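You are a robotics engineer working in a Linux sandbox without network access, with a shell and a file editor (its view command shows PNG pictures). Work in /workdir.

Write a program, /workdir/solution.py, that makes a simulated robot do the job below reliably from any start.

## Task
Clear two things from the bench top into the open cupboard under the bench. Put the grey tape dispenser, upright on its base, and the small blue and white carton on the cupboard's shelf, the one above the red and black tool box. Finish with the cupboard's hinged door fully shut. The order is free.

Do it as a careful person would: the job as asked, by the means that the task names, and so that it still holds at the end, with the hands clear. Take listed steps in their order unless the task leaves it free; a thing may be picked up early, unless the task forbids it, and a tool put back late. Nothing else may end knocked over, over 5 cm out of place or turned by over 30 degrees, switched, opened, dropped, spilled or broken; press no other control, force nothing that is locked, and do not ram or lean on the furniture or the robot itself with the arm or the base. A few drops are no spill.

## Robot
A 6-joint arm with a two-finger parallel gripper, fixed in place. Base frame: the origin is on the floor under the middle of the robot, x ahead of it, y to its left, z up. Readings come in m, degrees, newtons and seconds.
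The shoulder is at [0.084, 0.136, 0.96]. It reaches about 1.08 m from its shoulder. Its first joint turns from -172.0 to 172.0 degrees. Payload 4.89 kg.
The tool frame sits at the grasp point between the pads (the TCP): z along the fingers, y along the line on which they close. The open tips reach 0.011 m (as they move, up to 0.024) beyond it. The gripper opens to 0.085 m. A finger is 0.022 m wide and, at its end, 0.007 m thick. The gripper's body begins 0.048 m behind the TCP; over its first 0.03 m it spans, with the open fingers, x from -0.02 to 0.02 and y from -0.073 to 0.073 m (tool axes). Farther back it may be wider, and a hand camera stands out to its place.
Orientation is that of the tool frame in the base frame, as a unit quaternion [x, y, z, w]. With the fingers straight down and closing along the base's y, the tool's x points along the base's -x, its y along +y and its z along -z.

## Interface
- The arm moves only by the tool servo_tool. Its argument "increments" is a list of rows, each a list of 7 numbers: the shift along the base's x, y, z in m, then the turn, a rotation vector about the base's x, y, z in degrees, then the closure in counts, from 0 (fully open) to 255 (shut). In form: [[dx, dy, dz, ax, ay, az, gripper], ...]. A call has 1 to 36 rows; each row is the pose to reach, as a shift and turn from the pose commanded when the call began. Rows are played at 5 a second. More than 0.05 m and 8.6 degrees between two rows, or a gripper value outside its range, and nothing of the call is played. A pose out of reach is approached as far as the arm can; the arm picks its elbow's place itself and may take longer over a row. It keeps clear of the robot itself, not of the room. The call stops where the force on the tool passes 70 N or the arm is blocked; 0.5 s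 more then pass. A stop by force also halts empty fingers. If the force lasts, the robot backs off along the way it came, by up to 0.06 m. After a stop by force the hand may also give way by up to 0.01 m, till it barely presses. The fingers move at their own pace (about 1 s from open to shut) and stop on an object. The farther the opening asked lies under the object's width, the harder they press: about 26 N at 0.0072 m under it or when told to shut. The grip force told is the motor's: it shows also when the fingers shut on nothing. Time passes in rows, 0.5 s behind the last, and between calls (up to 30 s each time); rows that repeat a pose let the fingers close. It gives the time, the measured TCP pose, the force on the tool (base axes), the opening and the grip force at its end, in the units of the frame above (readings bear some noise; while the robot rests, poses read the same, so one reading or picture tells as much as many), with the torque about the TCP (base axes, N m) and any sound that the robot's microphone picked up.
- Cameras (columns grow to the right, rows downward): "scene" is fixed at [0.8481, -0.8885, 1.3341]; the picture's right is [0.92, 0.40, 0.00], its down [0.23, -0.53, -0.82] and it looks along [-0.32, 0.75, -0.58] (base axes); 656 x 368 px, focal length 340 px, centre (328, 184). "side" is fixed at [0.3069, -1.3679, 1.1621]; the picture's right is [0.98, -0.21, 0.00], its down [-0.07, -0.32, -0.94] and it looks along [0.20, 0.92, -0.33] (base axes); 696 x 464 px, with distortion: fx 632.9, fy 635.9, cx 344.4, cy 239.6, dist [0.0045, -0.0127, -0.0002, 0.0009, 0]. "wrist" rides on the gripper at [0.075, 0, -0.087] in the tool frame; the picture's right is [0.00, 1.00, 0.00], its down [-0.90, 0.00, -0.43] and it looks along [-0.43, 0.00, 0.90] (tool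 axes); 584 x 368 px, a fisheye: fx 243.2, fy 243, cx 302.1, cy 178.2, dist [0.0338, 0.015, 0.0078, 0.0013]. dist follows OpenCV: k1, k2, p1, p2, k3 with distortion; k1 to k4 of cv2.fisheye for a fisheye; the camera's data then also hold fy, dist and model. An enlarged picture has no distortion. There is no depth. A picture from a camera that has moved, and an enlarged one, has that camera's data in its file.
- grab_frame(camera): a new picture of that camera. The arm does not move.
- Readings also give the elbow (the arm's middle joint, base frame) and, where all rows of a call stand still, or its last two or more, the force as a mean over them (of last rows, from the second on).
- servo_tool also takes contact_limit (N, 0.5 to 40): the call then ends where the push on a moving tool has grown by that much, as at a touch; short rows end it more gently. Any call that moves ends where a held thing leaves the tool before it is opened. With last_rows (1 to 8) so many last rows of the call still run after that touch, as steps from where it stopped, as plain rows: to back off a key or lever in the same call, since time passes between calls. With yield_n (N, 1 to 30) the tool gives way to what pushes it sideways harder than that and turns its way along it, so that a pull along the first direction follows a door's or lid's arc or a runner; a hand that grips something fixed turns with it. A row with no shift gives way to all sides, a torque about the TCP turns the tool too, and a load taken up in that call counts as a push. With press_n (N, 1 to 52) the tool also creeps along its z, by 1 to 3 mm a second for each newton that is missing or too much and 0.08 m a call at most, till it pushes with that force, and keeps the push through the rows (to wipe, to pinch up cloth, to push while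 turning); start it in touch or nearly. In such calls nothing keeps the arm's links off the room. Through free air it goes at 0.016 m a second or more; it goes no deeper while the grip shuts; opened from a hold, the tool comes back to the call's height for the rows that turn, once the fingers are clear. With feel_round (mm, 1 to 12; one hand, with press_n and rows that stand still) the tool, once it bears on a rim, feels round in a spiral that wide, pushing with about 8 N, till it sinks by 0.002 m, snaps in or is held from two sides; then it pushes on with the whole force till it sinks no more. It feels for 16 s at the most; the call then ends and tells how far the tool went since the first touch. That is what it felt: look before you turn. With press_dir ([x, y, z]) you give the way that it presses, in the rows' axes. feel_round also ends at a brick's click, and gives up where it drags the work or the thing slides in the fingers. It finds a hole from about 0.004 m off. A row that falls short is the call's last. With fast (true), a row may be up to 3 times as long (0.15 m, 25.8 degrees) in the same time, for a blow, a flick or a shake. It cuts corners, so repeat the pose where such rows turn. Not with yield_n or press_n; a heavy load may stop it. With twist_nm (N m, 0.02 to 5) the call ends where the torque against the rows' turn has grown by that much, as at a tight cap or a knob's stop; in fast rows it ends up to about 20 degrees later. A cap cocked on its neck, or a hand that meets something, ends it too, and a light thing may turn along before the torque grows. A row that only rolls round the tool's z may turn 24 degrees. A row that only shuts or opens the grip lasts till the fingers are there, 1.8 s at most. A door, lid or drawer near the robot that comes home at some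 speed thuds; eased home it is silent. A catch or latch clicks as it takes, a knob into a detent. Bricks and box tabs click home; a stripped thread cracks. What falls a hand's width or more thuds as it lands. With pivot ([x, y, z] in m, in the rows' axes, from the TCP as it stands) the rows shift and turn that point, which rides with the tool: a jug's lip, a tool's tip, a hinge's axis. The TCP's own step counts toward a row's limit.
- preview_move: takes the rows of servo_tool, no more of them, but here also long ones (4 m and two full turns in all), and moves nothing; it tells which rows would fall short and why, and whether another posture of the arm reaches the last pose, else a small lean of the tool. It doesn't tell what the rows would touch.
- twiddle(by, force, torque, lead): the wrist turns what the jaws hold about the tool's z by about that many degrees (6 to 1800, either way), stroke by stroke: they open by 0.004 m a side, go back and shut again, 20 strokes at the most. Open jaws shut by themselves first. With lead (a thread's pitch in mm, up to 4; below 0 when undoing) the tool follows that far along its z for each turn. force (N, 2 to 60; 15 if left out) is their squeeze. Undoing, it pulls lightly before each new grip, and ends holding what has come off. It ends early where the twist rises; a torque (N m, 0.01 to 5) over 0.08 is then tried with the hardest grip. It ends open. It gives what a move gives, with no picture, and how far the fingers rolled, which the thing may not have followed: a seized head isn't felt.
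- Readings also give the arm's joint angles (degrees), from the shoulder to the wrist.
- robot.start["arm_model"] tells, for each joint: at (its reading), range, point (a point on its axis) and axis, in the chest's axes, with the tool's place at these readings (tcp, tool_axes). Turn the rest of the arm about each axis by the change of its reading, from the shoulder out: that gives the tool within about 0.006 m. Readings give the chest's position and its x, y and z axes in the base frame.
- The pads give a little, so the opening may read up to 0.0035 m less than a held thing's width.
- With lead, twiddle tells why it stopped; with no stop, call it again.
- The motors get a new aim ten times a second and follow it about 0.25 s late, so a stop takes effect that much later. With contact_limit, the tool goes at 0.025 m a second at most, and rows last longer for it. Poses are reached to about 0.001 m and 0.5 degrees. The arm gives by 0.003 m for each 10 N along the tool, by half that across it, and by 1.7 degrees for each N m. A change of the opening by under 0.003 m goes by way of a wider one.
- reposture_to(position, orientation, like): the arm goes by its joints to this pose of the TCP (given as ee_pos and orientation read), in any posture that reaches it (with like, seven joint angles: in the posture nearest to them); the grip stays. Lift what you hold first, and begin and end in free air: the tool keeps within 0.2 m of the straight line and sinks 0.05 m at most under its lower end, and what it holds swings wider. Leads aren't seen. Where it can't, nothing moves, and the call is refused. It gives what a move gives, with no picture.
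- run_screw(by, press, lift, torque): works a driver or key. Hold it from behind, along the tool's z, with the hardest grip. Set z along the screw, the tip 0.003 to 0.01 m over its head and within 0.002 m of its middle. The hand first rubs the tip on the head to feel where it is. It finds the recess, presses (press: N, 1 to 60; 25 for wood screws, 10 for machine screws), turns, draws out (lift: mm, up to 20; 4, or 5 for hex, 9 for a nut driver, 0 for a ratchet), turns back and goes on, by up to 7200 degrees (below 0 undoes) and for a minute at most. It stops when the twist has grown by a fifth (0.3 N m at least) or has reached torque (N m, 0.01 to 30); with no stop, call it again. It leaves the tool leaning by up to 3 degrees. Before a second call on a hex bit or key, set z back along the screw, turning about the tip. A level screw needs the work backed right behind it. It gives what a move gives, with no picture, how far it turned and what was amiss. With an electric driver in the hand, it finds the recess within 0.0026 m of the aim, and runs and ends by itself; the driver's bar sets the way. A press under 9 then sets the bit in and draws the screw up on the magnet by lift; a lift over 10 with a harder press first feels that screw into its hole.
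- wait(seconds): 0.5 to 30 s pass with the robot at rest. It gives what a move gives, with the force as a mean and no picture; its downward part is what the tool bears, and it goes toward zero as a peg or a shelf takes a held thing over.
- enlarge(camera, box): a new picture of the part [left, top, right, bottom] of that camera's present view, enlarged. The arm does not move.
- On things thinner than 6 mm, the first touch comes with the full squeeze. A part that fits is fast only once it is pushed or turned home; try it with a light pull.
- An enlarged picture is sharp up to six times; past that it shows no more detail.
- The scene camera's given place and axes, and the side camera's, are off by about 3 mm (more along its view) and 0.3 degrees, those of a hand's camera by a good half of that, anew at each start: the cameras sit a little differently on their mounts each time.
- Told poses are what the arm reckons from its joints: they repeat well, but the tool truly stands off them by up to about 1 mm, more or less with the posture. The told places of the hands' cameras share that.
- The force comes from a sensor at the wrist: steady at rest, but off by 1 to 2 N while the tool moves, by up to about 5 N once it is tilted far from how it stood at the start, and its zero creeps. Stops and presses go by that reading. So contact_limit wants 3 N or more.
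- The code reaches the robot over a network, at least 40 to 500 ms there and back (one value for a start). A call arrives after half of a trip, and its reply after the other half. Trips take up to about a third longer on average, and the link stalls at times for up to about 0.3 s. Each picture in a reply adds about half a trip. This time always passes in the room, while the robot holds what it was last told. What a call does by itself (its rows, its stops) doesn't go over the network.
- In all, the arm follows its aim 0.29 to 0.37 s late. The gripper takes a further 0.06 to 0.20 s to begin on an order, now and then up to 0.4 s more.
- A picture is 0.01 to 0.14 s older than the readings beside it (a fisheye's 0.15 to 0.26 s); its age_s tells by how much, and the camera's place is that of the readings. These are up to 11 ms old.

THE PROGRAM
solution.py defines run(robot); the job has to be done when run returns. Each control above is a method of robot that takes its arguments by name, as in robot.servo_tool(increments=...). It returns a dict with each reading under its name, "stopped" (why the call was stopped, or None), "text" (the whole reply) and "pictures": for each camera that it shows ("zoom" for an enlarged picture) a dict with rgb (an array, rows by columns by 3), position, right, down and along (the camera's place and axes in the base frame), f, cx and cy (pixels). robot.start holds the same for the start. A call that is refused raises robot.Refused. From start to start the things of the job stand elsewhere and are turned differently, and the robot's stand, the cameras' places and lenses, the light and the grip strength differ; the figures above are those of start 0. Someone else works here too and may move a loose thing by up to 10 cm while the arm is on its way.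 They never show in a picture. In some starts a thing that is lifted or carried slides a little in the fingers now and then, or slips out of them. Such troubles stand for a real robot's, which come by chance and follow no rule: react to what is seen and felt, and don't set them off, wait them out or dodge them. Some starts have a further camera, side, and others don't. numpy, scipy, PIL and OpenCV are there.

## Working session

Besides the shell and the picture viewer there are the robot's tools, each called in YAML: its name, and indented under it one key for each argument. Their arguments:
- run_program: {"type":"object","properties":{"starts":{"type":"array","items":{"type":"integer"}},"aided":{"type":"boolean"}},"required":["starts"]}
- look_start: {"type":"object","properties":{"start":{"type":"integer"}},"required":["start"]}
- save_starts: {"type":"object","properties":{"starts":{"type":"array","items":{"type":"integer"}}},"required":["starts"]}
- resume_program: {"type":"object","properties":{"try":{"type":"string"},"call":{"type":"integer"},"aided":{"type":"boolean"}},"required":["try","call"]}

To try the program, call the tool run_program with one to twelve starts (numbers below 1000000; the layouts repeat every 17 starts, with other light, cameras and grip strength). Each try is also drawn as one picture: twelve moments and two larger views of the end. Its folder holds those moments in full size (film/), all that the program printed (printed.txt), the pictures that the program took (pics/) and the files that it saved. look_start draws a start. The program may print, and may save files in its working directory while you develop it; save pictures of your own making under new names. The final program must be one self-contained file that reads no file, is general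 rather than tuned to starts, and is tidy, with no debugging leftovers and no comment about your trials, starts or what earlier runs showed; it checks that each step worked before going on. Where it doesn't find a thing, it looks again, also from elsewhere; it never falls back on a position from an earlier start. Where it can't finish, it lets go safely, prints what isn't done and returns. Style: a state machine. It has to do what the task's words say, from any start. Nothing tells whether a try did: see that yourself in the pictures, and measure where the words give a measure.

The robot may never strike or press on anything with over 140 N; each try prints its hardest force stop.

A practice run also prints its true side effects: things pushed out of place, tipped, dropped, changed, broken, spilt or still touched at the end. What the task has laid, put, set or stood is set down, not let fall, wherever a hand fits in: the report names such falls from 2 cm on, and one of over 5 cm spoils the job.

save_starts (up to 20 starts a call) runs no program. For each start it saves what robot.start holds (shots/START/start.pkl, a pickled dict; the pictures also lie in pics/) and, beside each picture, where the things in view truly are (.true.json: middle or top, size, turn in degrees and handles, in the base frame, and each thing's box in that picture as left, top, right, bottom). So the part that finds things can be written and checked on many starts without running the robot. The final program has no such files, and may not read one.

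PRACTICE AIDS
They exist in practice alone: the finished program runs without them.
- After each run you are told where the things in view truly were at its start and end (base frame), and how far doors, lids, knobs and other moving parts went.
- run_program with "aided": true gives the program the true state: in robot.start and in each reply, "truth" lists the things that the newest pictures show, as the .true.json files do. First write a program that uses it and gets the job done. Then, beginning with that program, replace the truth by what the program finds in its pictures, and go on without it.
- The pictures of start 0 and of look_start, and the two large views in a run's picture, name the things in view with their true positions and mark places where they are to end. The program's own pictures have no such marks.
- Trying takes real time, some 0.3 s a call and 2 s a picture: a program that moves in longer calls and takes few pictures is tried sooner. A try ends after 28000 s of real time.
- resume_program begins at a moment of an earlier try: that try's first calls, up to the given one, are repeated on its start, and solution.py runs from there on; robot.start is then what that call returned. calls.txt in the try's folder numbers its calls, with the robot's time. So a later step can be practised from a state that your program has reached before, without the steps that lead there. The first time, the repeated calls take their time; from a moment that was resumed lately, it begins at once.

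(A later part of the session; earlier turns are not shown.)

```bash
cd /workdir/dev && ls && wc -l s*.py && cat mk.sh && cat s0_head.py s1_picture.py s2_bench.py
```

```text
a1.py
a2.py
a3.py
a4.py
kin.py
mk.sh
mont.py
p1.py
p2.py
p3.py
s0_head.py
s1_picture.py
s2_bench.py
s3_things.py
s4_arm.py
s5_job.py
s9_debug.py
sol.py
t1.py
t2.py
t3.py
util.py
vis.py
   63 s0_head.py
   82 s1_picture.py
   97 s2_bench.py
  177 s3_things.py
  222 s4_arm.py
  349 s5_job.py
   53 s9_debug.py
  990 sol.py
 2033 total
cd /workdir/dev; cat s0_head.py s1_picture.py s2_bench.py s3_things.py s4_arm.py s5_job.py > sol.py
if [ "$1" = final ]; then cp sol.py ../solution.py; else cat sol.py s9_debug.py $1 > ../solution.py; fi; python3 -c "import sys; sys.path.insert(0,'..'); import solution"
"""Put the tape dispenser and the carton on the cupboard's shelf, then shut the cupboard's door.

The job is a state machine (class Job). The bench, its door and the two things are found by
fitting their shapes to pictures, and every route is checked against those shapes before the
arm takes it. Lengths are in m and angles in radians, in the base frame unless said otherwise.
"""
from dataclasses import dataclass, replace
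from enum import Enum
from functools import cached_property
from itertools import product

import cv2
import numpy as np
from scipy.optimize import differential_evolution, minimize
from scipy.spatial.transform import Rotation

DEG = np.pi / 180
UP = np.array([0.0, 0.0, 1.0])


# ---------------------------------------------------------------- geometry

def level(angle):
    """The level unit vector with this bearing."""
    return np.array([np.cos(angle), np.sin(angle), 0.0])


def turn(angle):
    """The axes of a frame turned about the vertical."""
    return np.column_stack([level(angle), level(angle + np.pi / 2), UP])


def bearing(vector):
    return np.arctan2(vector[1], vector[0])


def wrap(angle, period=2 * np.pi):
    return (angle + period / 2) % period - period / 2


def corners(low, high):
    return np.array(list(product(*zip(low, high))), float)


@dataclass
class Box:
    """A box that spans low..high in a frame of its own."""
    low: tuple
    high: tuple
    origin: np.ndarray
    axes: np.ndarray

    def distance(self, points):
        local = (points - self.origin) @ self.axes
        return np.linalg.norm(local - np.clip(local, self.low, self.high), axis=-1)

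    def is_hit(self, origin, rays):
        start, rays = (origin - self.origin) @ self.axes, self.axes.T @ rays.T + 1e-12
        first, second = (self.low - start)[:, None] / rays, (self.high - start)[:, None] / rays
        enter, leave = np.minimum(first, second).max(0), np.maximum(first, second).min(0)
        return leave > np.maximum(enter, 0)


# ---------------------------------------------------------------- pictures

def ramp(value, zero, one):
    return np.clip((value - zero) / (one - zero), 0, 1)


class Picture:
    """One camera's picture in a reply of the robot."""

    def __init__(self, reply, camera):
        data = reply["pictures"][camera]
        self.rgb = np.asarray(data["rgb"], np.float32)
        self.origin = np.array(data["position"], float)
        self.axes = np.column_stack([data["right"], data["down"], data["along"]])
        self.lens = np.array([[data["f"], 0, data["cx"] - 0.5],
                              [0, data.get("fy", data["f"]), data["cy"] - 0.5],
                              [0, 0, 1]])
        self.dist = np.array(data.get("dist", np.zeros(4)), float)
        self.fisheye = data.get("model") == "fisheye"
        self.usable = np.ones(self.rgb.shape[:2], bool)
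        if self.fisheye:
            rim = [self.origin + self.axes @ (2 * level(a) + UP) for a in np.arange(72) * 5 * DEG]
            self.usable = self.outline(np.array(rim), 0)
        if camera == "wrist":
            self.leave_out_gripper(reply)

    def pixels(self, points):
        local = (points - self.origin) @ self.axes
        flat = local[:, :2] / np.maximum(local[:, 2:], 1e-3)
        if self.fisheye:
            return cv2.fisheye.distortPoints(flat[None], self.lens, self.dist)[0]
        flat, none = np.column_stack([flat, np.ones(len(flat))]), np.zeros(3)
        return cv2.projectPoints(flat, none, none, self.lens, self.dist)[0][:, 0]

    def rays(self, pixels):
        undistort = cv2.fisheye.undistortPoints if self.fisheye else cv2.undistortPoints
        flat = undistort(np.array(pixels, float).reshape(-1, 1, 2), self.lens, self.dist)[:, 0]
        return np.column_stack([flat, np.ones(len(flat))]) @ self.axes.T

    def at_height(self, pixels, height):
        """Where these pixels' rays come down to a height."""
        rays = self.rays(pixels)
        return self.origin + rays * (self.origin[2] - height) / np.maximum(-rays[:, 2:], 1e-3)

    def outline(self, points, margin):
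        """The pixels that the convex body round these points covers."""
        mask = np.zeros(self.rgb.shape[:2], np.uint8)
        cv2.fillConvexPoly(mask, cv2.convexHull(np.rint(self.pixels(points)).astype(np.int32)), 1)
        return cv2.dilate(mask, np.ones((2 * margin + 1,) * 2)) > 0

    def leave_out_gripper(self, reply):
        axes, half = Rotation.from_quat(reply["orientation"]).as_matrix(), reply["grip_width"] / 2
        tip = np.interp(half, [0, 0.028, 0.0425], [0.024, 0.019, 0.011])
        pad = corners((-0.011, half, tip - 0.038), (0.011, half + 0.008, tip))
        joint = corners((-0.0135, half, tip - 0.055), (0.0135, half + 0.028, tip - 0.042))
        knuckle = corners((-0.016, 0.015, -0.095), (0.016, 0.068, -0.08))
        palm = corners((-0.011, 0, -0.09), (0.011, 0.03, -0.048))
        for part, side in product((pad, np.vstack([joint, knuckle]), palm), (-1, 1)):
            self.usable &= ~self.outline(reply["ee_pos"] + part * (1, side, 1) @ axes.T, 3)

    @cached_property
    def tints(self):
        """Red over green and green over blue, as logarithms, for each pixel."""
        red, green, blue = np.log(cv2.GaussianBlur(self.rgb, (0, 0), 0.8) + 8).transpose(2, 0, 1)
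        return red - green, green - blue

    @cached_property
    def wood_or_floor(self):
        """1 on the bench's red wood, -1 on the floor's ochre and 0 elsewhere."""
        redness, yellowness = self.tints
        hue = np.arctan2(yellowness, redness)
        warm = self.usable & (np.hypot(redness, yellowness) > 0.2) & (abs(hue - 0.4) < 0.75)
        split = 0.45
        for _ in range(3):
            wood, floor = warm & (hue < split), warm & (hue >= split)
            if min(wood.sum(), floor.sum()) > 2000:
                split = (np.median(hue[wood]) + np.median(hue[floor])) / 2
        if floor.any():  # dark wood that mirrors the floor has its hue
            floor &= self.rgb[..., 1] > 0.5 * np.median(self.rgb[floor, 1])
        return wood.astype(np.float32) - floor


# ---------------------------------------------------------------- the bench

BENCH_TOP, SHELF_TOP = 0.76, 0.408
CUPBOARD_WIDTH, BOARD = 0.48, 0.018
DOOR_TOP = 0.726


@dataclass(frozen=True)
class Bench:
    """The bench's frame: on the floor under the hinge, u to the right, v into the bench."""
    x: float
    y: float
    yaw: float
    door_angle: float

    def point(self, u, v, z):
        return turn(self.yaw) @ (u, v, z) + (self.x, self.y, 0)

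    def local(self, points):
        return (points - self.point(0, 0, 0)) @ turn(self.yaw)

    def box(self, low, high, angle=0.0):
        return Box(low, high, self.point(0, 0, 0), turn(self.yaw + angle))

    def top(self):
        return self.box((-2.7, -0.02, BENCH_TOP - 0.03), (0, 0.88, BENCH_TOP))

    def carcass(self):
        return self.box((-CUPBOARD_WIDTH, BOARD, 0), (0, 0.88, BENCH_TOP))

    def drawers(self):
        return self.box((-2.7, 0, 0), (-2.3, 0.88, BENCH_TOP))

    def door(self):
        return self.box((-CUPBOARD_WIDTH, 0, 0.09), (0, BOARD, DOOR_TOP), self.door_angle)

    def covers(self, origin, rays):
        parts = (self.top(), self.carcass(), self.drawers(), self.door())
        return np.any([part.is_hit(origin, rays) for part in parts], axis=0)


class Outline:
    """Rays through the wood and the floor in some pictures, to which a bench is fitted."""

    def __init__(self, pictures, count, band=None):
        """Takes `count` rays a picture; with `band`, only that near to where the two meet."""
        self.views = []
        for picture in pictures:
            kind = picture.wood_or_floor
            chosen = kind != 0
            for side in (-1, 1) if band else ():
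                solid = cv2.erode(np.uint8(kind == side), np.ones((3, 3)))
                chosen &= cv2.dilate(solid, np.ones((2 * band + 3,) * 2)) > 0
            pixels = np.random.default_rng(0).permutation(np.argwhere(chosen))[:count]
            if len(pixels):
                self.views.append((picture.origin, picture.rays(pixels[:, ::-1]),
                                   kind[tuple(pixels.T)]))

    def match(self, bench):
        """The share of the wood that this bench covers, less the floor that it covers."""
        covered = sum(kind @ bench.covers(origin, rays) for origin, rays, kind in self.views)
        return covered / max(sum((kind > 0).sum() for *_, kind in self.views), 1)

    def fit(self, make_bench, bounds, seed=0):
        best = differential_evolution(lambda values: -self.match(make_bench(*values)), bounds,
                                      strategy="rand1bin", recombination=0.9, popsize=12,
                                      maxiter=70, tol=1e-3, polish=False, seed=seed)
        return make_bench(*best.x), -best.fun


def find_bench(pictures, seed):
    """The bench anywhere round the robot, roughly, and how well it matches."""
    def seen_from_robot(u, v, yaw, door_angle):
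        return Bench(*(turn(yaw) @ (u, v, 0))[:2], yaw, door_angle)

    bounds = [(-0.3, 1.3), (0.25, 1.1), (-np.pi, np.pi), (30 * DEG, 115 * DEG)]
    return Outline(pictures, 2000).fit(seen_from_robot, bounds, seed)


def refine_bench(pictures, rough):
    """The bench near a rough guess, from its edges, and how well it matches."""
    bench = rough
    for band, shift, angle in ((12, 0.05, 5 * DEG), (4, 0.012, 1.5 * DEG)):
        middle = np.array([bench.x, bench.y, bench.yaw, bench.door_angle])
        span = np.array([shift, shift, angle, 2 * angle])
        bench, match = Outline(pictures, 4000, band).fit(Bench, np.c_[middle - span, middle + span])
    return bench, match


def measure_door(picture, bench):
    """The bench with its door at the angle that the picture shows, and how well it matches."""
    outline = Outline([picture], 20000, 10)
    guesses = [replace(bench, door_angle=angle) for angle in np.arange(0, 115, 0.5) * DEG]
    best = max(guesses, key=outline.match)
    return best, outline.match(best)
```

```bash
cd /workdir/dev && cat s3_things.py s4_arm.py
```

```text
# ---------------------------------------------------------------- the two things

def prism(profile, near, far):
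    """The corners of a convex side profile (x, z in mm) drawn out from y = near to far."""
    return np.array([(x, y, z) for x, z in profile for y in (near, far)]) / 1000


def disc(x, z, radius):
    return [(x + radius * np.cos(a), z + radius * np.sin(a)) for a in np.arange(16) * np.pi / 8]


def oblong(left, right, bottom, top):
    return list(product((left, right), (bottom, top)))


def dispenser_parts():
    post = [(-73, 0), (-73, 56), (-60, 57), (-48, 34), (-48, 0)]
    waist = [(-50, 0), (-50, 31), (0, 35), (0, 0)]
    hump = [(-5, 0), (-5, 35), (24, 50), (36, 49), (62, 36), (72, 20), (73, 0)]
    parts = [("plain", prism(oblong(-73, 72, 0, 22), -18, 18)), ("plain", prism(post, -18, 18)),
             ("yellow", prism(disc(28, 40, 32), -9.5, 9.5)),
             ("yellow", prism([(-67, 57), (24, 72)], -9.5, 9.5))]
    for side in (-1, 1):
        parts.append(("any", prism(disc(28, 40, 15), 9.5 * side, 22 * side)))
        parts += [("plain", prism(piece, 18 * side, 28 * side)) for piece in (post, waist, hump)]
    return parts


def carton_parts():
    return [("plain", prism(oblong(-50, 50, 0, 9), -28, 28)),
            ("blue", prism(oblong(-50, 50, 9, 35), -28, 28)),
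            ("plain", prism(oblong(-50, 50, 35, 35), -7, 28))]


@dataclass(frozen=True, eq=False)
class Thing:
    """A thing to put away, in its own frame: x along it, the origin under its middle."""
    name: str
    size: tuple
    parts: list          # (colour, corners) of convex parts; later ones hide earlier ones
    mark: str            # the colour that tells it from other things
    holds: list          # (facing, along, height) as in Grip, with the palm just clear of it


DISPENSER = Thing("tape dispenser", (0.15, 0.058, 0.072), dispenser_parts(), "yellow",
                  [(np.pi, 0.018, 0.033), (0.0, 0.01, 0.038)])
CARTON = Thing("carton", (0.1, 0.056, 0.035), carton_parts(), "blue",
               [(np.pi, 0.005, 0.027), (0.0, -0.005, 0.027)])
COLOURS = ("none", "any", "plain", "yellow", "blue")


@dataclass
class Sighting:
    """Where a thing stands, and how well it matched the picture there."""
    thing: Thing
    foot: np.ndarray
    yaw: float
    match: float = 0.0

    def box(self):
        length, width, height = self.thing.size
        return Box((-length / 2, -width / 2, 0), (length / 2, width / 2, height),
                   self.foot, turn(self.yaw))


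def colour_shares(picture):
    """How much each pixel looks like each colour of the things, and like bench or floor."""
    redness, yellowness = picture.tints
    plain = ramp(np.hypot(redness - 0.06, yellowness - 0.05), 0.22, 0.11)
    yellow = ramp(yellowness - redness, 0.06, 0.14) * ramp(yellowness, 0.12, 0.2)
    blue = ramp(-yellowness, 0.1, 0.3)
    ground = ramp(redness, 0.1, 0.2) * (1 - np.maximum.reduce([plain, yellow, blue]))
    green = picture.rgb[..., 1]
    glare = 0.8 * ramp(green, 215, 245) * (1 - ground)
    plain = plain * ramp(green / np.percentile(green[picture.usable] + 1, 25), 0.6, 1.0)
    return {"plain": plain, "yellow": yellow, "blue": blue, "any": 1 - ground,
            "ground": ground, "glare": glare}


def improve(cost, guess, step):
    """The two lengths and one angle near a guess that cost least."""
    simplex = guess + np.vstack([np.zeros(3), np.diag([step, step, 15 * step])])
    options = {"initial_simplex": simplex, "xatol": 3e-4, "fatol": 2, "maxfev": 120}
    return minimize(cost, guess, method="Nelder-Mead", options=options).x


class Patch:
    """A square of a picture, laid flat on a level plane, in which a thing's shape is tried."""
    SIDE, STEP = 240, 0.0012

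    def __init__(self, picture, shares, middle):
        self.origin, self.middle = picture.origin, middle
        grid = (np.indices((self.SIDE,) * 2)[::-1].reshape(2, -1).T - self.SIDE / 2) * self.STEP
        pixels = picture.pixels(middle + np.c_[grid, np.zeros(len(grid))])
        pixels = np.float32(pixels).reshape(self.SIDE, self.SIDE, 2)

        def flat(layer):
            return cv2.remap(np.float32(layer * picture.usable), pixels, None, cv2.INTER_LINEAR)

        self.usable, self.ground = flat(1.0), flat(shares["ground"])
        self.gain = {colour: flat(np.maximum(shares[colour], shares["glare"])) - self.ground
                     for colour in COLOURS[1:]}

    def paint(self, thing, foot, axes):
        """The colours, by number, that the thing would show in this pose."""
        canvas = np.zeros((self.SIDE,) * 2, np.uint8)
        across = (self.origin - foot) @ axes[:, 1]

        def depth(part):
            low, high = part[1][:2, 1]
            return -abs(across - ((low + high) / 2 if low * high > 0 else 0))

        for colour, points in sorted(thing.parts, key=depth):
            rays = foot + points @ axes.T - self.origin
            flat = self.origin + rays * (self.middle - self.origin)[2] / np.minimum(rays[:, 2:], -0.01)
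            pixels = ((flat - self.middle)[:, :2] / self.STEP + self.SIDE / 2) * 16
            cv2.fillConvexPoly(canvas, cv2.convexHull(pixels.astype(np.int32)),
                               COLOURS.index(colour), shift=4)
        return canvas

    def tally(self, thing, foot, axes):
        """For each colour of the thing: the summed gain, the area seen and the whole area."""
        canvas, rows = self.paint(thing, foot, axes), []
        for colour in (thing.mark, "plain", "any"):
            mask = cv2.compare(canvas, COLOURS.index(colour), cv2.CMP_EQ)
            means = [cv2.mean(layer, mask)[0] for layer in (self.gain[colour], self.usable)]
            rows.append(np.array(means + [1]) * cv2.countNonZero(mask))
        return np.array(rows)

    def match(self, thing, foot, axes, least_seen):
        """From 1, where its mark and its body are both just as expected, down to -1."""
        gain, seen, area = self.tally(thing, foot, axes)[:2].T
        return min(gain / np.maximum(seen, least_seen * area + 1))

    def clear_round(self, thing, foot, axes):
        """The share of bare bench in a ring round the thing's outline."""
        canvas = self.paint(thing, foot, axes)
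        inner, outer = (cv2.dilate(canvas, np.ones((size, size))) > 0 for size in (5, 15))
        ring = outer & ~inner
        return self.ground[ring].sum() / (self.usable[ring].sum() + 1)

    def fit(self, thing, guesses):
        """The best sighting near some guesses (foot, yaw) of one height."""
        height = guesses[0][0][2]

        def cost(pose):
            return -self.tally(thing, np.r_[pose[:2], height], turn(pose[2]))[:, 0].sum()

        poses = sorted((np.r_[foot[:2], yaw] for foot, yaw in guesses), key=cost)
        poses = poses[:2] + [pose for pose in poses if abs(wrap(pose[2] - poses[0][2])) > 2][:1]
        best = improve(cost, min((improve(cost, pose, 0.012) for pose in poses), key=cost), 0.004)
        foot = np.r_[best[:2], height]
        axes = turn(best[2])
        match = self.match(thing, foot, axes, 0.6) * ramp(self.clear_round(thing, foot, axes), 0, 0.6)
        return Sighting(thing, foot, wrap(best[2]), match)


def find_thing(picture, thing, height, may_be_at):
    """The best sighting of a thing standing at this height where `may_be_at` allows, or None."""
    shares = colour_shares(picture)
    marked = np.uint8((shares[thing.mark] > 0.5) & picture.usable)
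    _, _, stats, centres = cv2.connectedComponentsWithStats(
        cv2.morphologyEx(marked, cv2.MORPH_CLOSE, np.ones((3, 3))))
    mark_height = 0.85 * thing.size[2]
    spots = picture.at_height(centres, height + mark_height)
    areas = stats[:, cv2.CC_STAT_AREA]
    blobs = [i for i in np.argsort(-areas) if i and areas[i] > 25 and may_be_at(spots[i])]
    sightings = []
    for spot in spots[blobs[:5]]:
        shifts = [(0, 0), (0.03, 0), (-0.03, 0), (0, 0.017), (0, -0.017)]
        guesses = [(spot + turn(yaw) @ (*shift, -mark_height), yaw)
                   for yaw in np.arange(0, 360, 15) * DEG for shift in shifts]
        sightings.append(Patch(picture, shares, spot).fit(thing, guesses))
    return max((sighting for sighting in sightings if may_be_at(sighting.foot)),
               key=lambda sighting: sighting.match, default=None)


# ---------------------------------------------------------------- the arm

@dataclass
class Pose:
    """A pose of the tool whose fingers close along a level line.

    The camera's side faces `heading`, and the fingers lean that way from straight down by `lean`.
    """
    position: np.ndarray
    heading: float
    lean: float

    @property
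    def axes(self):
        ahead = level(self.heading)
        x = np.cos(self.lean) * ahead + np.sin(self.lean) * UP
        z = np.sin(self.lean) * ahead - np.cos(self.lean) * UP
        return np.column_stack([x, level(self.heading - np.pi / 2), z])

    def moved(self, ahead=0.0, up=0.0):
        return replace(self, position=self.position + ahead * level(self.heading) + up * UP)

    def drawn_back(self, distance):
        return replace(self, position=self.position - distance * self.axes[:, 2])

    def at_least(self, height):
        return self.moved(up=max(height - self.position[2], 0))


@dataclass(frozen=True)
class Grip:
    """How the tool stands to a thing that it holds across its width."""
    thing: Thing
    facing: float        # the tool's heading from the thing's x
    along: float         # the grasp point along the thing's x
    height: float        # the grasp point over the thing's foot
    lean: float

    def pose(self, foot, yaw):
        """The tool's pose when the thing stands level at this place."""
        return Pose(foot + self.along * level(yaw) + self.height * UP, yaw + self.facing, self.lean)

    def held(self, pose):
        """The thing's foot and axes when the tool is at this pose."""
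        own = self.pose(np.zeros(3), 0.0)
        axes = pose.axes @ own.axes.T
        return pose.position - axes @ own.position, axes

    def rods(self, pose):
        foot, axes = self.held(pose)
        ends = foot + corners((-0.5, -0.5, 0), (0.5, 0.5, 1)) * self.thing.size @ axes.T
        return [(back, front, 0.0) for back, front in zip(ends[:4], ends[4:])]

    def as_seen(self, picture, pose):
        """The grip as the hand's camera shows it now, and how well that matches."""
        foot, axes = self.held(pose)
        patch = Patch(picture, colour_shares(picture), foot + axes[:, 2] * self.thing.size[2] / 2)

        def slid(change):
            return replace(self, along=self.along + change[0], height=self.height + change[1],
                           lean=self.lean + change[2])

        def cost(change):
            return -patch.tally(self.thing, *slid(change).held(pose))[:, 0].sum()

        best = min((improve(cost, np.zeros(3), step) for step in (0.008, -0.008)), key=cost)
        grip = slid(improve(cost, best, 0.004))
        return grip, patch.match(self.thing, *grip.held(pose), 0.15)


class Arm:
    """The arm's reach and shape, with the elbow up and the wrist as it is at the start."""
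    JOINTS = [0, 1, 3, 4, 5, 6]
    LEVER = 0.3          # turns the angle left to a joint's stop into a gap

    def __init__(self, start):
        model = start["arm_model"]
        point, axis = np.array(model["point"])[self.JOINTS], np.array(model["axis"])[self.JOINTS]
        self.base = point[0] + start["chest position"]
        self.upper_arm, self.forearm = np.linalg.norm(
            np.cross(np.diff(point[1:4], axis=0), axis[1]), axis=1)
        self.offset = (point[4] - point[0]) @ axis[1]
        self.wrist = abs((point[5] - point[4]) @ axis[4])
        self.hand = (model["tcp"] - point[4]) @ axis[5]
        self.low, self.high = np.array(model["range"])[self.JOINTS].T * DEG
        self.stand = [Box((-0.22, -0.12, 0.72), (0.17, 0.12, 0.8), np.zeros(3), np.eye(3)),
                      Box((-0.14, -0.08, -1), (0.08, 0.08, 0.08), self.base, np.eye(3))]

    def plane(self, pose):
        """The bearing of the arm's upright plane."""
        centre = pose.drawn_back(self.hand).position - self.base
        return bearing(centre) - np.arcsin(min(self.offset / np.hypot(*centre[:2]), 1))

    def swivel(self, pose):
        """The heading from the arm's plane; the last joint's stops lie near 0 and a full turn."""
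        return (pose.heading - self.plane(pose)) % (2 * np.pi)

    def pose_with(self, position, swivel, lean):
        out = position - self.base
        aside = (self.offset + self.hand * np.sin(lean) * np.sin(swivel)) / np.hypot(*out[:2])
        return Pose(position, bearing(out) - np.arcsin(np.clip(aside, -1, 1)) + swivel, lean)

    def between(self, start, end, shares):
        """Poses on the straight way, turning the way round that the last joint allows."""
        first, last = (np.r_[pose.position, self.swivel(pose), pose.lean] for pose in (start, end))
        return [self.pose_with(row[:3], *row[3:]) for row in first + np.outer(shares, last - first)]

    def steps(self, start, end, shift, angle):
        """Into how many steps of this size the straight way falls."""
        poses = self.between(start, end, np.linspace(0, 1, 9))
        swing = 8 * abs(wrap(np.diff([pose.heading for pose in poses]))).max()
        return 1 + int(max(np.linalg.norm(end.position - start.position) / shift,
                           np.hypot(swing, end.lean - start.lean) / angle))

    def rods(self, pose):
        """The links as rods (end, end, radius), and the gap left to the end of the reach."""
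        plane, along = self.plane(pose), pose.axes[:, 2]
        out, side = level(plane), level(plane + np.pi / 2)
        pitch = np.arctan2(-along @ out, -along[2])
        link = np.cos(pitch) * out - np.sin(pitch) * UP
        centre = pose.position - self.hand * along
        knee = centre - self.wrist * link
        wrist = knee - self.offset * side
        reach = wrist - self.base
        cosine = ((reach @ reach - self.upper_arm ** 2 - self.forearm ** 2)
                  / (2 * self.upper_arm * self.forearm))
        bend = np.arccos(np.clip(cosine, -1, 1))
        stoop = np.arctan2(reach @ out, reach[2]) - np.arctan2(
            self.forearm * np.sin(bend), self.upper_arm + self.forearm * cosine)
        roll = np.arctan2(np.cross(link, along) @ pose.axes[:, 0], -link @ pose.axes[:, 0])
        joints = np.array([plane, stoop, bend, stoop + bend - pitch, np.arccos(along @ side), roll])
        spare = min(self.upper_arm + self.forearm - np.linalg.norm(reach),
                    self.LEVER * np.minimum(joints - self.low, self.high - joints).min())
        elbow = self.base + self.upper_arm * (np.sin(stoop) * out + np.cos(stoop) * UP)
        outer_elbow = elbow + self.offset * side
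        return [(outer_elbow - (elbow - self.base) / 2, outer_elbow, 0.06),
                (outer_elbow + 0.02 * side, elbow, 0.06), (elbow, wrist, 0.047),
                (wrist - 0.02 * side, knee, 0.045), (knee - 0.025 * link, centre, 0.045),
                (centre - 0.028 * along, pose.position - 0.125 * along, 0.044)], spare

    @staticmethod
    def hand_rods(pose, opening):
        """The hand's camera, its cable box, and its knuckles and fingers, as rods."""
        rods = [((0.04, 0, -0.12), (0.08, 0, -0.098), 0.021),
                ((-0.044, 0, -0.09), (-0.044, 0, -0.11), 0.02)]
        for side in (-1, 1):
            pad = side * opening / 2
            rods += [((0, pad + side * 0.013, -0.04), (0, side * 0.05, -0.085), 0.02),
                     ((0, pad, -0.025), (0, pad, 0.004), 0.012)]
        axes = pose.axes
        return [(pose.position + axes @ a, pose.position + axes @ b, r) for a, b, r in rods]

    def room(self, stops, obstacles, opening, grip=None):
        """The least gap, to an obstacle or the end of the reach, on the way through some poses."""
        poses, rods, gaps = list(stops[-1:]), [], []
        for start, end in zip(stops, stops[1:]):
            count = self.steps(start, end, 0.02, 8 * DEG)
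            poses += self.between(start, end, np.arange(count) / count)
        for pose in poses:
            links, spare = self.rods(pose)
            rods += links + self.hand_rods(pose, opening) + (grip.rods(pose) if grip else [])
            gaps.append(spare)
        starts, ends, radii = map(np.array, zip(*rods))
        points = np.linspace(starts, ends, 10)
        return min(gaps + [(box.distance(points) - radii).min() for box in obstacles + self.stand])


class Hand:
    """Moves the tool and keeps the robot's newest readings."""
    OPEN, SHUT = 0, 255
    ROWS = 36

    def __init__(self, robot, arm):
        self.robot, self.arm = robot, arm
        self.reply, self.closure = robot.start, self.OPEN

    @property
    def pose(self):
        axes = Rotation.from_quat(self.reply["orientation"]).as_matrix()
        heading = bearing(axes[:, 1]) + np.pi / 2
        lean = np.arctan2(axes[:, 2] @ level(heading), -axes[2, 2])
        return Pose(np.array(self.reply["ee_pos"]), heading, lean)

    @property
    def opening(self):
        return self.reply["grip_width"]

    def play(self, poses, **options):
        """One row for each pose. Tells whether they all ran."""
        position, facing = self.reply["ee_pos"], Rotation.from_quat(self.reply["orientation"])
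        rows = [(pose.position - position).tolist()
                + (Rotation.from_matrix(pose.axes) * facing.inv()).as_rotvec(degrees=True).tolist()
                + [self.closure] for pose in poses]
        self.reply = self.robot.servo_tool(increments=rows, **options)
        return not self.reply["stopped"]

    def move(self, goal, shift=0.04, angle=7 * DEG):
        """Goes straight to a pose, easing in and out. Tells whether it got there."""
        start = self.pose
        rows = 2 + int(1.5 * self.arm.steps(start, goal, shift, angle))
        calls = -(-rows // self.ROWS)
        time = np.linspace(0, 1, 1 - (-rows // calls))[1:]
        eased = time ** 2 * (3 - 2 * time)
        return all(self.play(self.arm.between(start, goal, (call + eased) / calls))
                   for call in range(calls))

    def feel(self, goal, force, shift=0.005):
        """Goes slowly toward a pose. Tells whether it was stopped on the way."""
        start = self.pose
        rows = min(self.arm.steps(start, goal, shift, 2 * DEG), self.ROWS)
        poses = self.arm.between(start, goal, np.arange(1, rows + 1) / rows)
        return not self.play(poses, contact_limit=force)

    def set_fingers(self, closure):
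        self.closure = closure
        self.play([self.pose] * 4)

    def look(self, camera="wrist"):
        self.reply = self.robot.wait(seconds=0.5)
        return Picture({**self.reply, **self.robot.grab_frame(camera=camera)}, camera)
```

```bash
cd /workdir/dev && cat s5_job.py s9_debug.py
```

```text
# ---------------------------------------------------------------- the job

class Setback(Exception):
    """A step did not work."""


class State(Enum):
    """The job's states; each value names the method of Job that does it."""
    FIND_BENCH = "find_bench"
    FIND_THINGS = "find_things"
    APPROACH = "approach"
    GRASP = "grasp"
    LIFT = "lift"
    CARRY = "carry"
    SET_DOWN = "set_down"
    CHECK_SHELF = "check_shelf"
    SHUT_DOOR = "shut_door"
    CHECK_DOOR = "check_door"
    RECOVER = "recover"
    FINISH = "finish"


class Job:
    THINGS = (DISPENSER, CARTON)
    ROOM, LEAST_ROOM = 0.011, 0.002
    GOOD_MATCH = 0.45
    WIDE = 0.085
    HOVER = 0.1
    MOST_SETBACKS = 14

    def __init__(self, robot):
        self.robot = robot
        self.arm = Arm(robot.start)
        self.hand = Hand(robot, self.arm)
        self.bench = None
        self.seen = {}           # the newest sighting of each thing that is not in the hand
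        self.thing = None        # the thing whose turn it is
        self.grip = None         # how it is held, or is to be
        self.holding = False
        self.target = None
        self.lost = set()
        self.door_shut = False
        self.setbacks = 0

    def run(self):
        state = State.FIND_BENCH
        while state:
            try:
                state = getattr(self, state.value)()
            except (Setback, self.robot.Refused) as setback:
                print(f"{state.name}: {setback}")
                self.setbacks += 1
                state = State.RECOVER if self.setbacks < self.MOST_SETBACKS else State.FINISH

    # ---- routes

    def obstacles(self, but=None):
        bench, width = self.bench, CUPBOARD_WIDTH
        return [bench.top(), bench.door(),
                bench.box((-width, BOARD, 0), (BOARD - width, 0.88, BENCH_TOP)),
                bench.box((-BOARD, BOARD, 0), (0, 0.88, BENCH_TOP)),
                bench.box((-width, 0.03, 0), (0, 0.88, SHELF_TOP)),
                bench.box((-0.55, 0.38, BENCH_TOP), (0, 0.88, BENCH_TOP + 0.08)),
                bench.box((-2.7, 0.5, BENCH_TOP), (0, 0.88, BENCH_TOP + 0.15)),
                *(sighting.box() for thing, sighting in self.seen.items() if thing is not but)]

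    def choose(self, options, room, what, enough=ROOM):
        """The first option with room enough, or else the one with the most."""
        best, most = None, min(self.LEAST_ROOM, enough)
        for option in options:
            gap = room(option)
            if gap >= enough:
                return option
            if gap > most:
                best, most = option, gap
        if best is None:
            raise Setback(f"no room for {what}")
        return best

    def facing_bench(self, u, v, z, lean):
        return Pose(self.bench.point(u, v, z), self.bench.yaw + np.pi / 2, lean)

    def routes(self, start, goal):
        """Ways from one pose to another, the plainest first."""
        def is_low(pose):
            return pose.position[2] < BENCH_TOP - 0.12

        def way_up(pose, height):
            if not is_low(pose):
                return [pose, pose.at_least(height)]
            mouth = self.facing_bench(-0.21, -0.14, SHELF_TOP + 0.13, pose.lean)
            edge = [self.facing_bench(-0.3, 0.06, height, pose.lean)] if self.holding else []
            return [pose, mouth, mouth.at_least(height)] + edge

        if is_low(start) and is_low(goal):
            yield [start, goal]
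            yield way_up(start, 0)[:2] + [goal]
            return
        cruise = BENCH_TOP + (self.grip.height + self.lift_needed() if self.holding else 0.18)
        for height in (cruise, cruise + 0.05, cruise + 0.12):
            out, back = way_up(start, height), way_up(goal, height)[::-1]
            yield out + back
            near = self.bench.point(self.bench.local(self.arm.base)[0] + 0.1, 0.05, height)
            turns = [self.arm.pose_with(near, self.arm.swivel(pose), pose.lean)
                     for pose in (out[-1], back[0])]
            yield out + turns + back

    def lift_needed(self):
        tops = [s.foot[2] + thing.size[2] for thing, s in self.seen.items()]
        return max([BENCH_TOP + 0.035] + tops) + 0.03 - BENCH_TOP

    def travel(self, goal):
        start, grip = self.hand.pose, self.grip if self.holding else None

        def room(stops):
            return self.arm.room(stops, self.obstacles(), self.hand.opening, grip)

        enough = min(self.ROOM, room([start]) - 0.002)
        for stop in self.choose(self.routes(start, goal), room, "the arm's way", enough)[1:]:
            self.move(stop)

    def move(self, goal):
        if self.arm.steps(self.hand.pose, goal, 0.002, DEG) == 1:
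            return
        pace = (0.03, 6 * DEG) if self.holding else (0.045, 7.5 * DEG)
        if not self.hand.move(goal, *pace):
            raise Setback(self.hand.reply["stopped"])
        if self.holding and not self.is_gripped():
            raise Setback(f"the {self.thing.name} is no longer in the fingers")

    def is_gripped(self):
        return abs(self.hand.opening - self.thing.size[1]) < 0.006

    # ---- looking

    def spot(self, picture, thing, height):
        def may_be_at(point):
            u, v, _ = self.bench.local(point)
            left, front = (-2.7, -0.06) if height == BENCH_TOP else (-CUPBOARD_WIDTH, 0.02)
            return (left < u < 0 and front < v < 0.5
                    and np.hypot(*(point - self.arm.base)[:2]) < 1.15)

        sighting = find_thing(picture, thing, height, may_be_at)
        if sighting is None or sighting.match < self.GOOD_MATCH:
            return None
        self.seen[thing] = sighting
        return sighting

    def is_stowed(self, thing):
        if thing not in self.seen or self.seen[thing].foot[2] > SHELF_TOP + 0.1:
            return False
        box = self.seen[thing].box()
        return self.bench.local(box.origin + corners(box.low, box.high) @ box.axes.T)[:, 1].min() > 0.045

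    def bench_views(self):
        ahead = self.bench.local(self.arm.base)[0]
        for u, v, z, swivel in ((0, 0.07, 1.04, 25), (0.2, 0.08, 1.0, 50), (-0.15, 0.1, 1.0, 60),
                                (0.05, 0.2, 0.98, 140)):
            yield self.arm.pose_with(self.bench.point(ahead + u, v, z), swivel * DEG, 27 * DEG)

    def shelf_views(self):
        for u, v, z in ((-0.24, 0.04, 0.125), (-0.19, -0.03, 0.15), (-0.3, 0.02, 0.125)):
            yield self.facing_bench(u, v, SHELF_TOP + z, 50 * DEG)

    def search(self, things, views, height):
        missing = list(things)
        for view in views:
            if missing and self.arm.room([view], self.obstacles(), self.WIDE) > self.ROOM:
                self.travel(view)
                picture = self.hand.look()
                missing = [thing for thing in missing if not self.spot(picture, thing, height)]
        return missing

    # ---- states

    def find_bench(self):
        pictures = [self.hand.look(camera) for camera in ("scene", "wrist")]
        self.bench, match = find_bench(pictures, self.setbacks)
        if match < 0.75:
            self.bench = None
            raise Setback("the bench is not to be seen")
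        pictures = []
        for u, v in ((-0.3, -0.38), (-0.2, -0.08)):
            self.travel(self.facing_bench(u, v, BENCH_TOP + 0.26, 25 * DEG))
            pictures.append(self.hand.look())
        self.bench, match = refine_bench(pictures, self.bench)
        return State.FIND_THINGS

    def find_things(self):
        wanted = [t for t in self.THINGS if not self.is_stowed(t) and t not in self.lost]
        missing = self.search(wanted, self.bench_views(), BENCH_TOP)
        self.lost.update(self.search(missing, self.shelf_views(), SHELF_TOP))
        wanted = [t for t in self.THINGS if not self.is_stowed(t) and t not in self.lost]
        if not wanted:
            return State.SHUT_DOOR
        self.plan_grasp(wanted)
        return State.APPROACH

    def plan_grasp(self, things):
        def options():
            for thing, skew, lean in product(things, (0, 4, -4, 8, -8), (40, 47)):
                for hold in thing.holds:
                    grip, sighting = Grip(thing, *hold, lean * DEG), self.seen[thing]
                    pose = grip.pose(sighting.foot, sighting.yaw)
                    yield grip, replace(pose, heading=pose.heading + skew * DEG)

        def room(option):
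            grip, pose = option
            return self.arm.room(self.way_to(pose), self.obstacles(but=grip.thing), self.WIDE)

        self.grip, self.target = self.choose(options(), room, "a grasp")
        self.thing = self.grip.thing

    def way_to(self, grasp):
        """The poses by which the open hand comes to a grasp."""
        if grasp.position[2] > BENCH_TOP:
            return [grasp.drawn_back(self.HOVER), grasp]
        return [grasp.moved(-0.14, 0.075), grasp.moved(-0.05, 0.022), grasp.drawn_back(0.015), grasp]

    def approach(self):
        for _ in range(5):
            before = self.target
            self.travel(self.way_to(before)[0])
            if not self.spot(self.hand.look(), self.thing, self.seen[self.thing].foot[2]):
                raise Setback(f"the {self.thing.name} is not where it was")
            self.plan_grasp([self.thing])
            if self.arm.steps(before, self.target, 0.012, 6 * DEG) == 1:
                return State.GRASP
        raise Setback(f"the {self.thing.name} does not keep its place")

    def grasp(self):
        first, *others = self.way_to(self.target)
        self.move(first)
        stopped = any(self.hand.feel(pose, 8) for pose in others)
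        if stopped and np.linalg.norm(self.hand.pose.position - self.target.position) > 0.006:
            raise Setback("the fingers met something on their way")
        grip, match = self.grip.as_seen(self.hand.look(), self.hand.pose)
        if match < 0.3 or abs(grip.along - self.grip.along) > 0.015:
            raise Setback(f"the {self.thing.name} is not between the fingers")
        self.hand.set_fingers(Hand.SHUT)
        if not self.is_gripped():
            raise Setback(f"the fingers did not close on the {self.thing.name}'s sides")
        self.holding = True
        del self.seen[self.thing]
        return State.LIFT

    def lift(self):
        if self.target.position[2] > BENCH_TOP:
            self.move(self.hand.pose.moved(up=self.lift_needed()))
        else:
            for pose in self.way_to(self.hand.pose)[-2::-1]:
                self.move(pose)
        self.check_grip()
        return State.CARRY

    def check_grip(self):
        grip, match = self.grip.as_seen(self.hand.look(), self.hand.pose)
        if not self.is_gripped():
            raise Setback(f"the {self.thing.name} is no longer in the fingers")

    def plan_place(self):
        def options():
            for u, heading in product((-0.17, -0.19, -0.32, -0.34, -0.3, -0.21, -0.36, -0.14),
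                                      (90, 80, 100, 70)):
                pose = self.grip.pose(self.bench.point(u, 0.16, SHELF_TOP),
                                      self.bench.yaw + heading * DEG - self.grip.facing)
                yield [pose.moved(-0.14, 0.075), pose.moved(-0.05, 0.026), pose.moved(0, 0.016)]

        def room(stops):
            return self.arm.room(stops, self.obstacles(), self.WIDE, self.grip)

        return self.choose(options(), room, "a place on the shelf")

    def carry(self):
        self.travel(self.plan_place()[0])
        self.check_grip()
        return State.SET_DOWN

    def set_down(self):
        first, *others = self.plan_place()
        self.move(first)
        if any(self.hand.feel(pose, 10) for pose in others):
            raise Setback("something is in the way in the cupboard")
        if not self.hand.feel(others[-1].moved(up=-0.03), 10, 0.002):
            raise Setback("the shelf was not felt")
        foot, axes = self.grip.held(self.hand.pose)
        self.seen[self.thing] = Sighting(self.thing, np.r_[foot[:2], SHELF_TOP], bearing(axes[:, 0]))
        self.release()
        return State.CHECK_SHELF

    def release(self):
        self.hand.set_fingers(Hand.OPEN)
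        self.holding = False
        for pose in self.way_to(self.hand.pose)[-2::-1]:
            self.hand.move(pose, 0.015)

    def check_shelf(self):
        self.search([self.thing], self.shelf_views(), SHELF_TOP)
        return State.FIND_THINGS

    def at_door(self, angle, radius, gap=0.0):
        """The pose with the shut fingertips on the outer face of the door at this angle."""
        share = ramp(angle, 85 * DEG, 10 * DEG)
        lean, direction = share * 50 * DEG, self.bench.yaw + angle
        on_door = self.bench.point(0, 0, DOOR_TOP - 0.026 - 0.02 * share) - radius * level(direction)
        tip = 0.024 * np.sin(lean) + 0.011 * np.cos(lean)
        return Pose(on_door, direction + np.pi / 2, lean).moved(-gap - tip)

    def shut_door(self):
        angles = np.arange(5 * DEG, self.bench.door_angle + 7 * DEG, 1.5 * DEG)[::-1]
        arcs = ([self.at_door(angle, radius) for angle in angles] for radius in (0.33, 0.26, 0.2))
        arc = self.choose(arcs, lambda stops: self.arm.room(stops, [self.bench.top()], 0), "the door")
        self.travel(arc[0].moved(up=0.18))
        self.hand.set_fingers(Hand.SHUT)
        self.move(arc[0].moved(up=0.07))
        if self.hand.feel(arc[0], 8):
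            raise Setback("the fingers met something beside the door")
        for part in np.array_split(arc, 1 + len(arc) // Hand.ROWS):
            if not self.hand.play(part):
                raise Setback("the door does not swing")
        radius = np.linalg.norm(np.cross(arc[0].position - self.bench.point(0, 0, 0), level(arc[0].heading))[2])
        stopped = self.hand.feel(self.at_door(0, radius, -0.012), 15, 0.002)
        self.bench = replace(self.bench, door_angle=0.0)
        self.move(self.at_door(0, radius, 0.08))
        return State.CHECK_DOOR

    def check_door(self):
        self.travel(self.facing_bench(-0.3, -0.2, BENCH_TOP + 0.18, 30 * DEG))
        self.hand.set_fingers(Hand.OPEN)
        self.bench, match = measure_door(self.hand.look(), self.bench)
        self.door_shut = self.bench.door_angle < 1.2 * DEG
        return State.FINISH

    def recover(self):
        if self.bench is None:
            return State.FIND_BENCH
        if self.holding and self.is_gripped():
            return State.FINISH
        self.release()
        return State.FIND_THINGS

    def finish(self):
        left = [f"the {t.name} is not on the shelf" for t in self.THINGS if not self.is_stowed(t)]
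        left += [] if self.door_shut else ["the door is not shut"]
        print("Not done: " + "; ".join(left) if left else "Done.")


def run(robot):
    Job(robot).run()


# ======== practice-only logging ========
import pickle
_LOG=[];_PICS=[];_S={}
def _p(*a): _LOG.append(' '.join(str(x) for x in a))
def _truth(r):
    o=''
    for t in r.get('truth') or []:
        if t['name'] in('tape dispenser','spare parts carton') and 'ee_pos' in r:
            d=np.array(t['centre'])-r['ee_pos']
            if np.linalg.norm(d)<.09:
                A=Rotation.from_quat(r['orientation']).as_matrix();h=bearing(A[:,1])+np.pi/2
                o+=f" <{t['name'][:4]} rel {(d@turn(h)*1000).round().astype(int)} tilt {t['tilt']} yaw {wrap(t['yaw']*DEG-h,np.pi)/DEG:.0f} z {t['foot_top_z'][0]}>"
            elif _S.get(t['name'])!=t['centre']: o+=f" <{t['name'][:4]} {t['centre']} yaw {t['yaw']} tilt {t['tilt']}>"
            _S[t['name']]=t['centre']
    return o
class _Proxy:
    def __init__(s,r): s.r=r; s.start=r.start; s.Refused=r.Refused; s.n=0; s.last=r.start
    def __getattr__(s,name):
        def f(**kw):
            r=getattr(s.r,name)(**kw); s.n+=1
            if name=='grab_frame':
                _PICS.append({**s.last,**r,'n':s.n,'state':_S.get('state')}); _p(f'  {s.n} pic#{len(_PICS)-1}',_truth({**s.last,**r}))
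            else:
                s.last=r
                if name!='wait' or r.get('heard'): _p(f"  {s.n} t{r['clock']} r{len(kw.get('increments',[]))} {kw.get('contact_limit','')} {np.round(r['ee_pos'],3)} F{r['contact_force']} w{r['grip_width']} g{r['gripper_force']} {(r['stopped'] or '')[:60]} {r.get('heard','')}",_truth(r))
            return r
        return f
def _fmt(x):
    if isinstance(x,tuple): return ' '.join(_fmt(i) for i in x)
    if isinstance(x,Sighting): return f'{x.thing.name} {x.foot.round(3)} yaw {x.yaw/DEG:.1f} match {x.match:.2f}'
    if isinstance(x,Bench): return f'{x.x:.4f} {x.y:.4f} {x.yaw/DEG:.2f} door {x.door_angle/DEG:.1f}'
    if isinstance(x,Grip): return f'facing {x.facing/DEG:.0f} along {x.along:.4f} h {x.height:.4f} lean {x.lean/DEG:.1f}'
    return f'{x:.2f}' if isinstance(x,float) else str(x)
def _wrapf(f,name):
    def g(*a,**k):
        r=f(*a,**k); _p('   =',name,_fmt(r)); return r
    return g
for _n in('find_bench','refine_bench','measure_door','find_thing'): globals()[_n]=_wrapf(globals()[_n],_n)
Grip.as_seen=_wrapf(Grip.as_seen,'as_seen')
def _wraps(f,name):
    def g(self):
        _p(name); _S['state']=name
        try: return f(self)
        except Exception as e: _p('!!',repr(e)); raise
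    return g
for _s in State: setattr(Job,_s.value,_wraps(getattr(Job,_s.value),_s.name))
_run=run
def run(robot):
    try: _run(_Proxy(robot))
    finally:
        open('log.txt','w').write('\n'.join(_LOG)+'\n'); pickle.dump(_PICS,open('pics.pkl','wb'))
```

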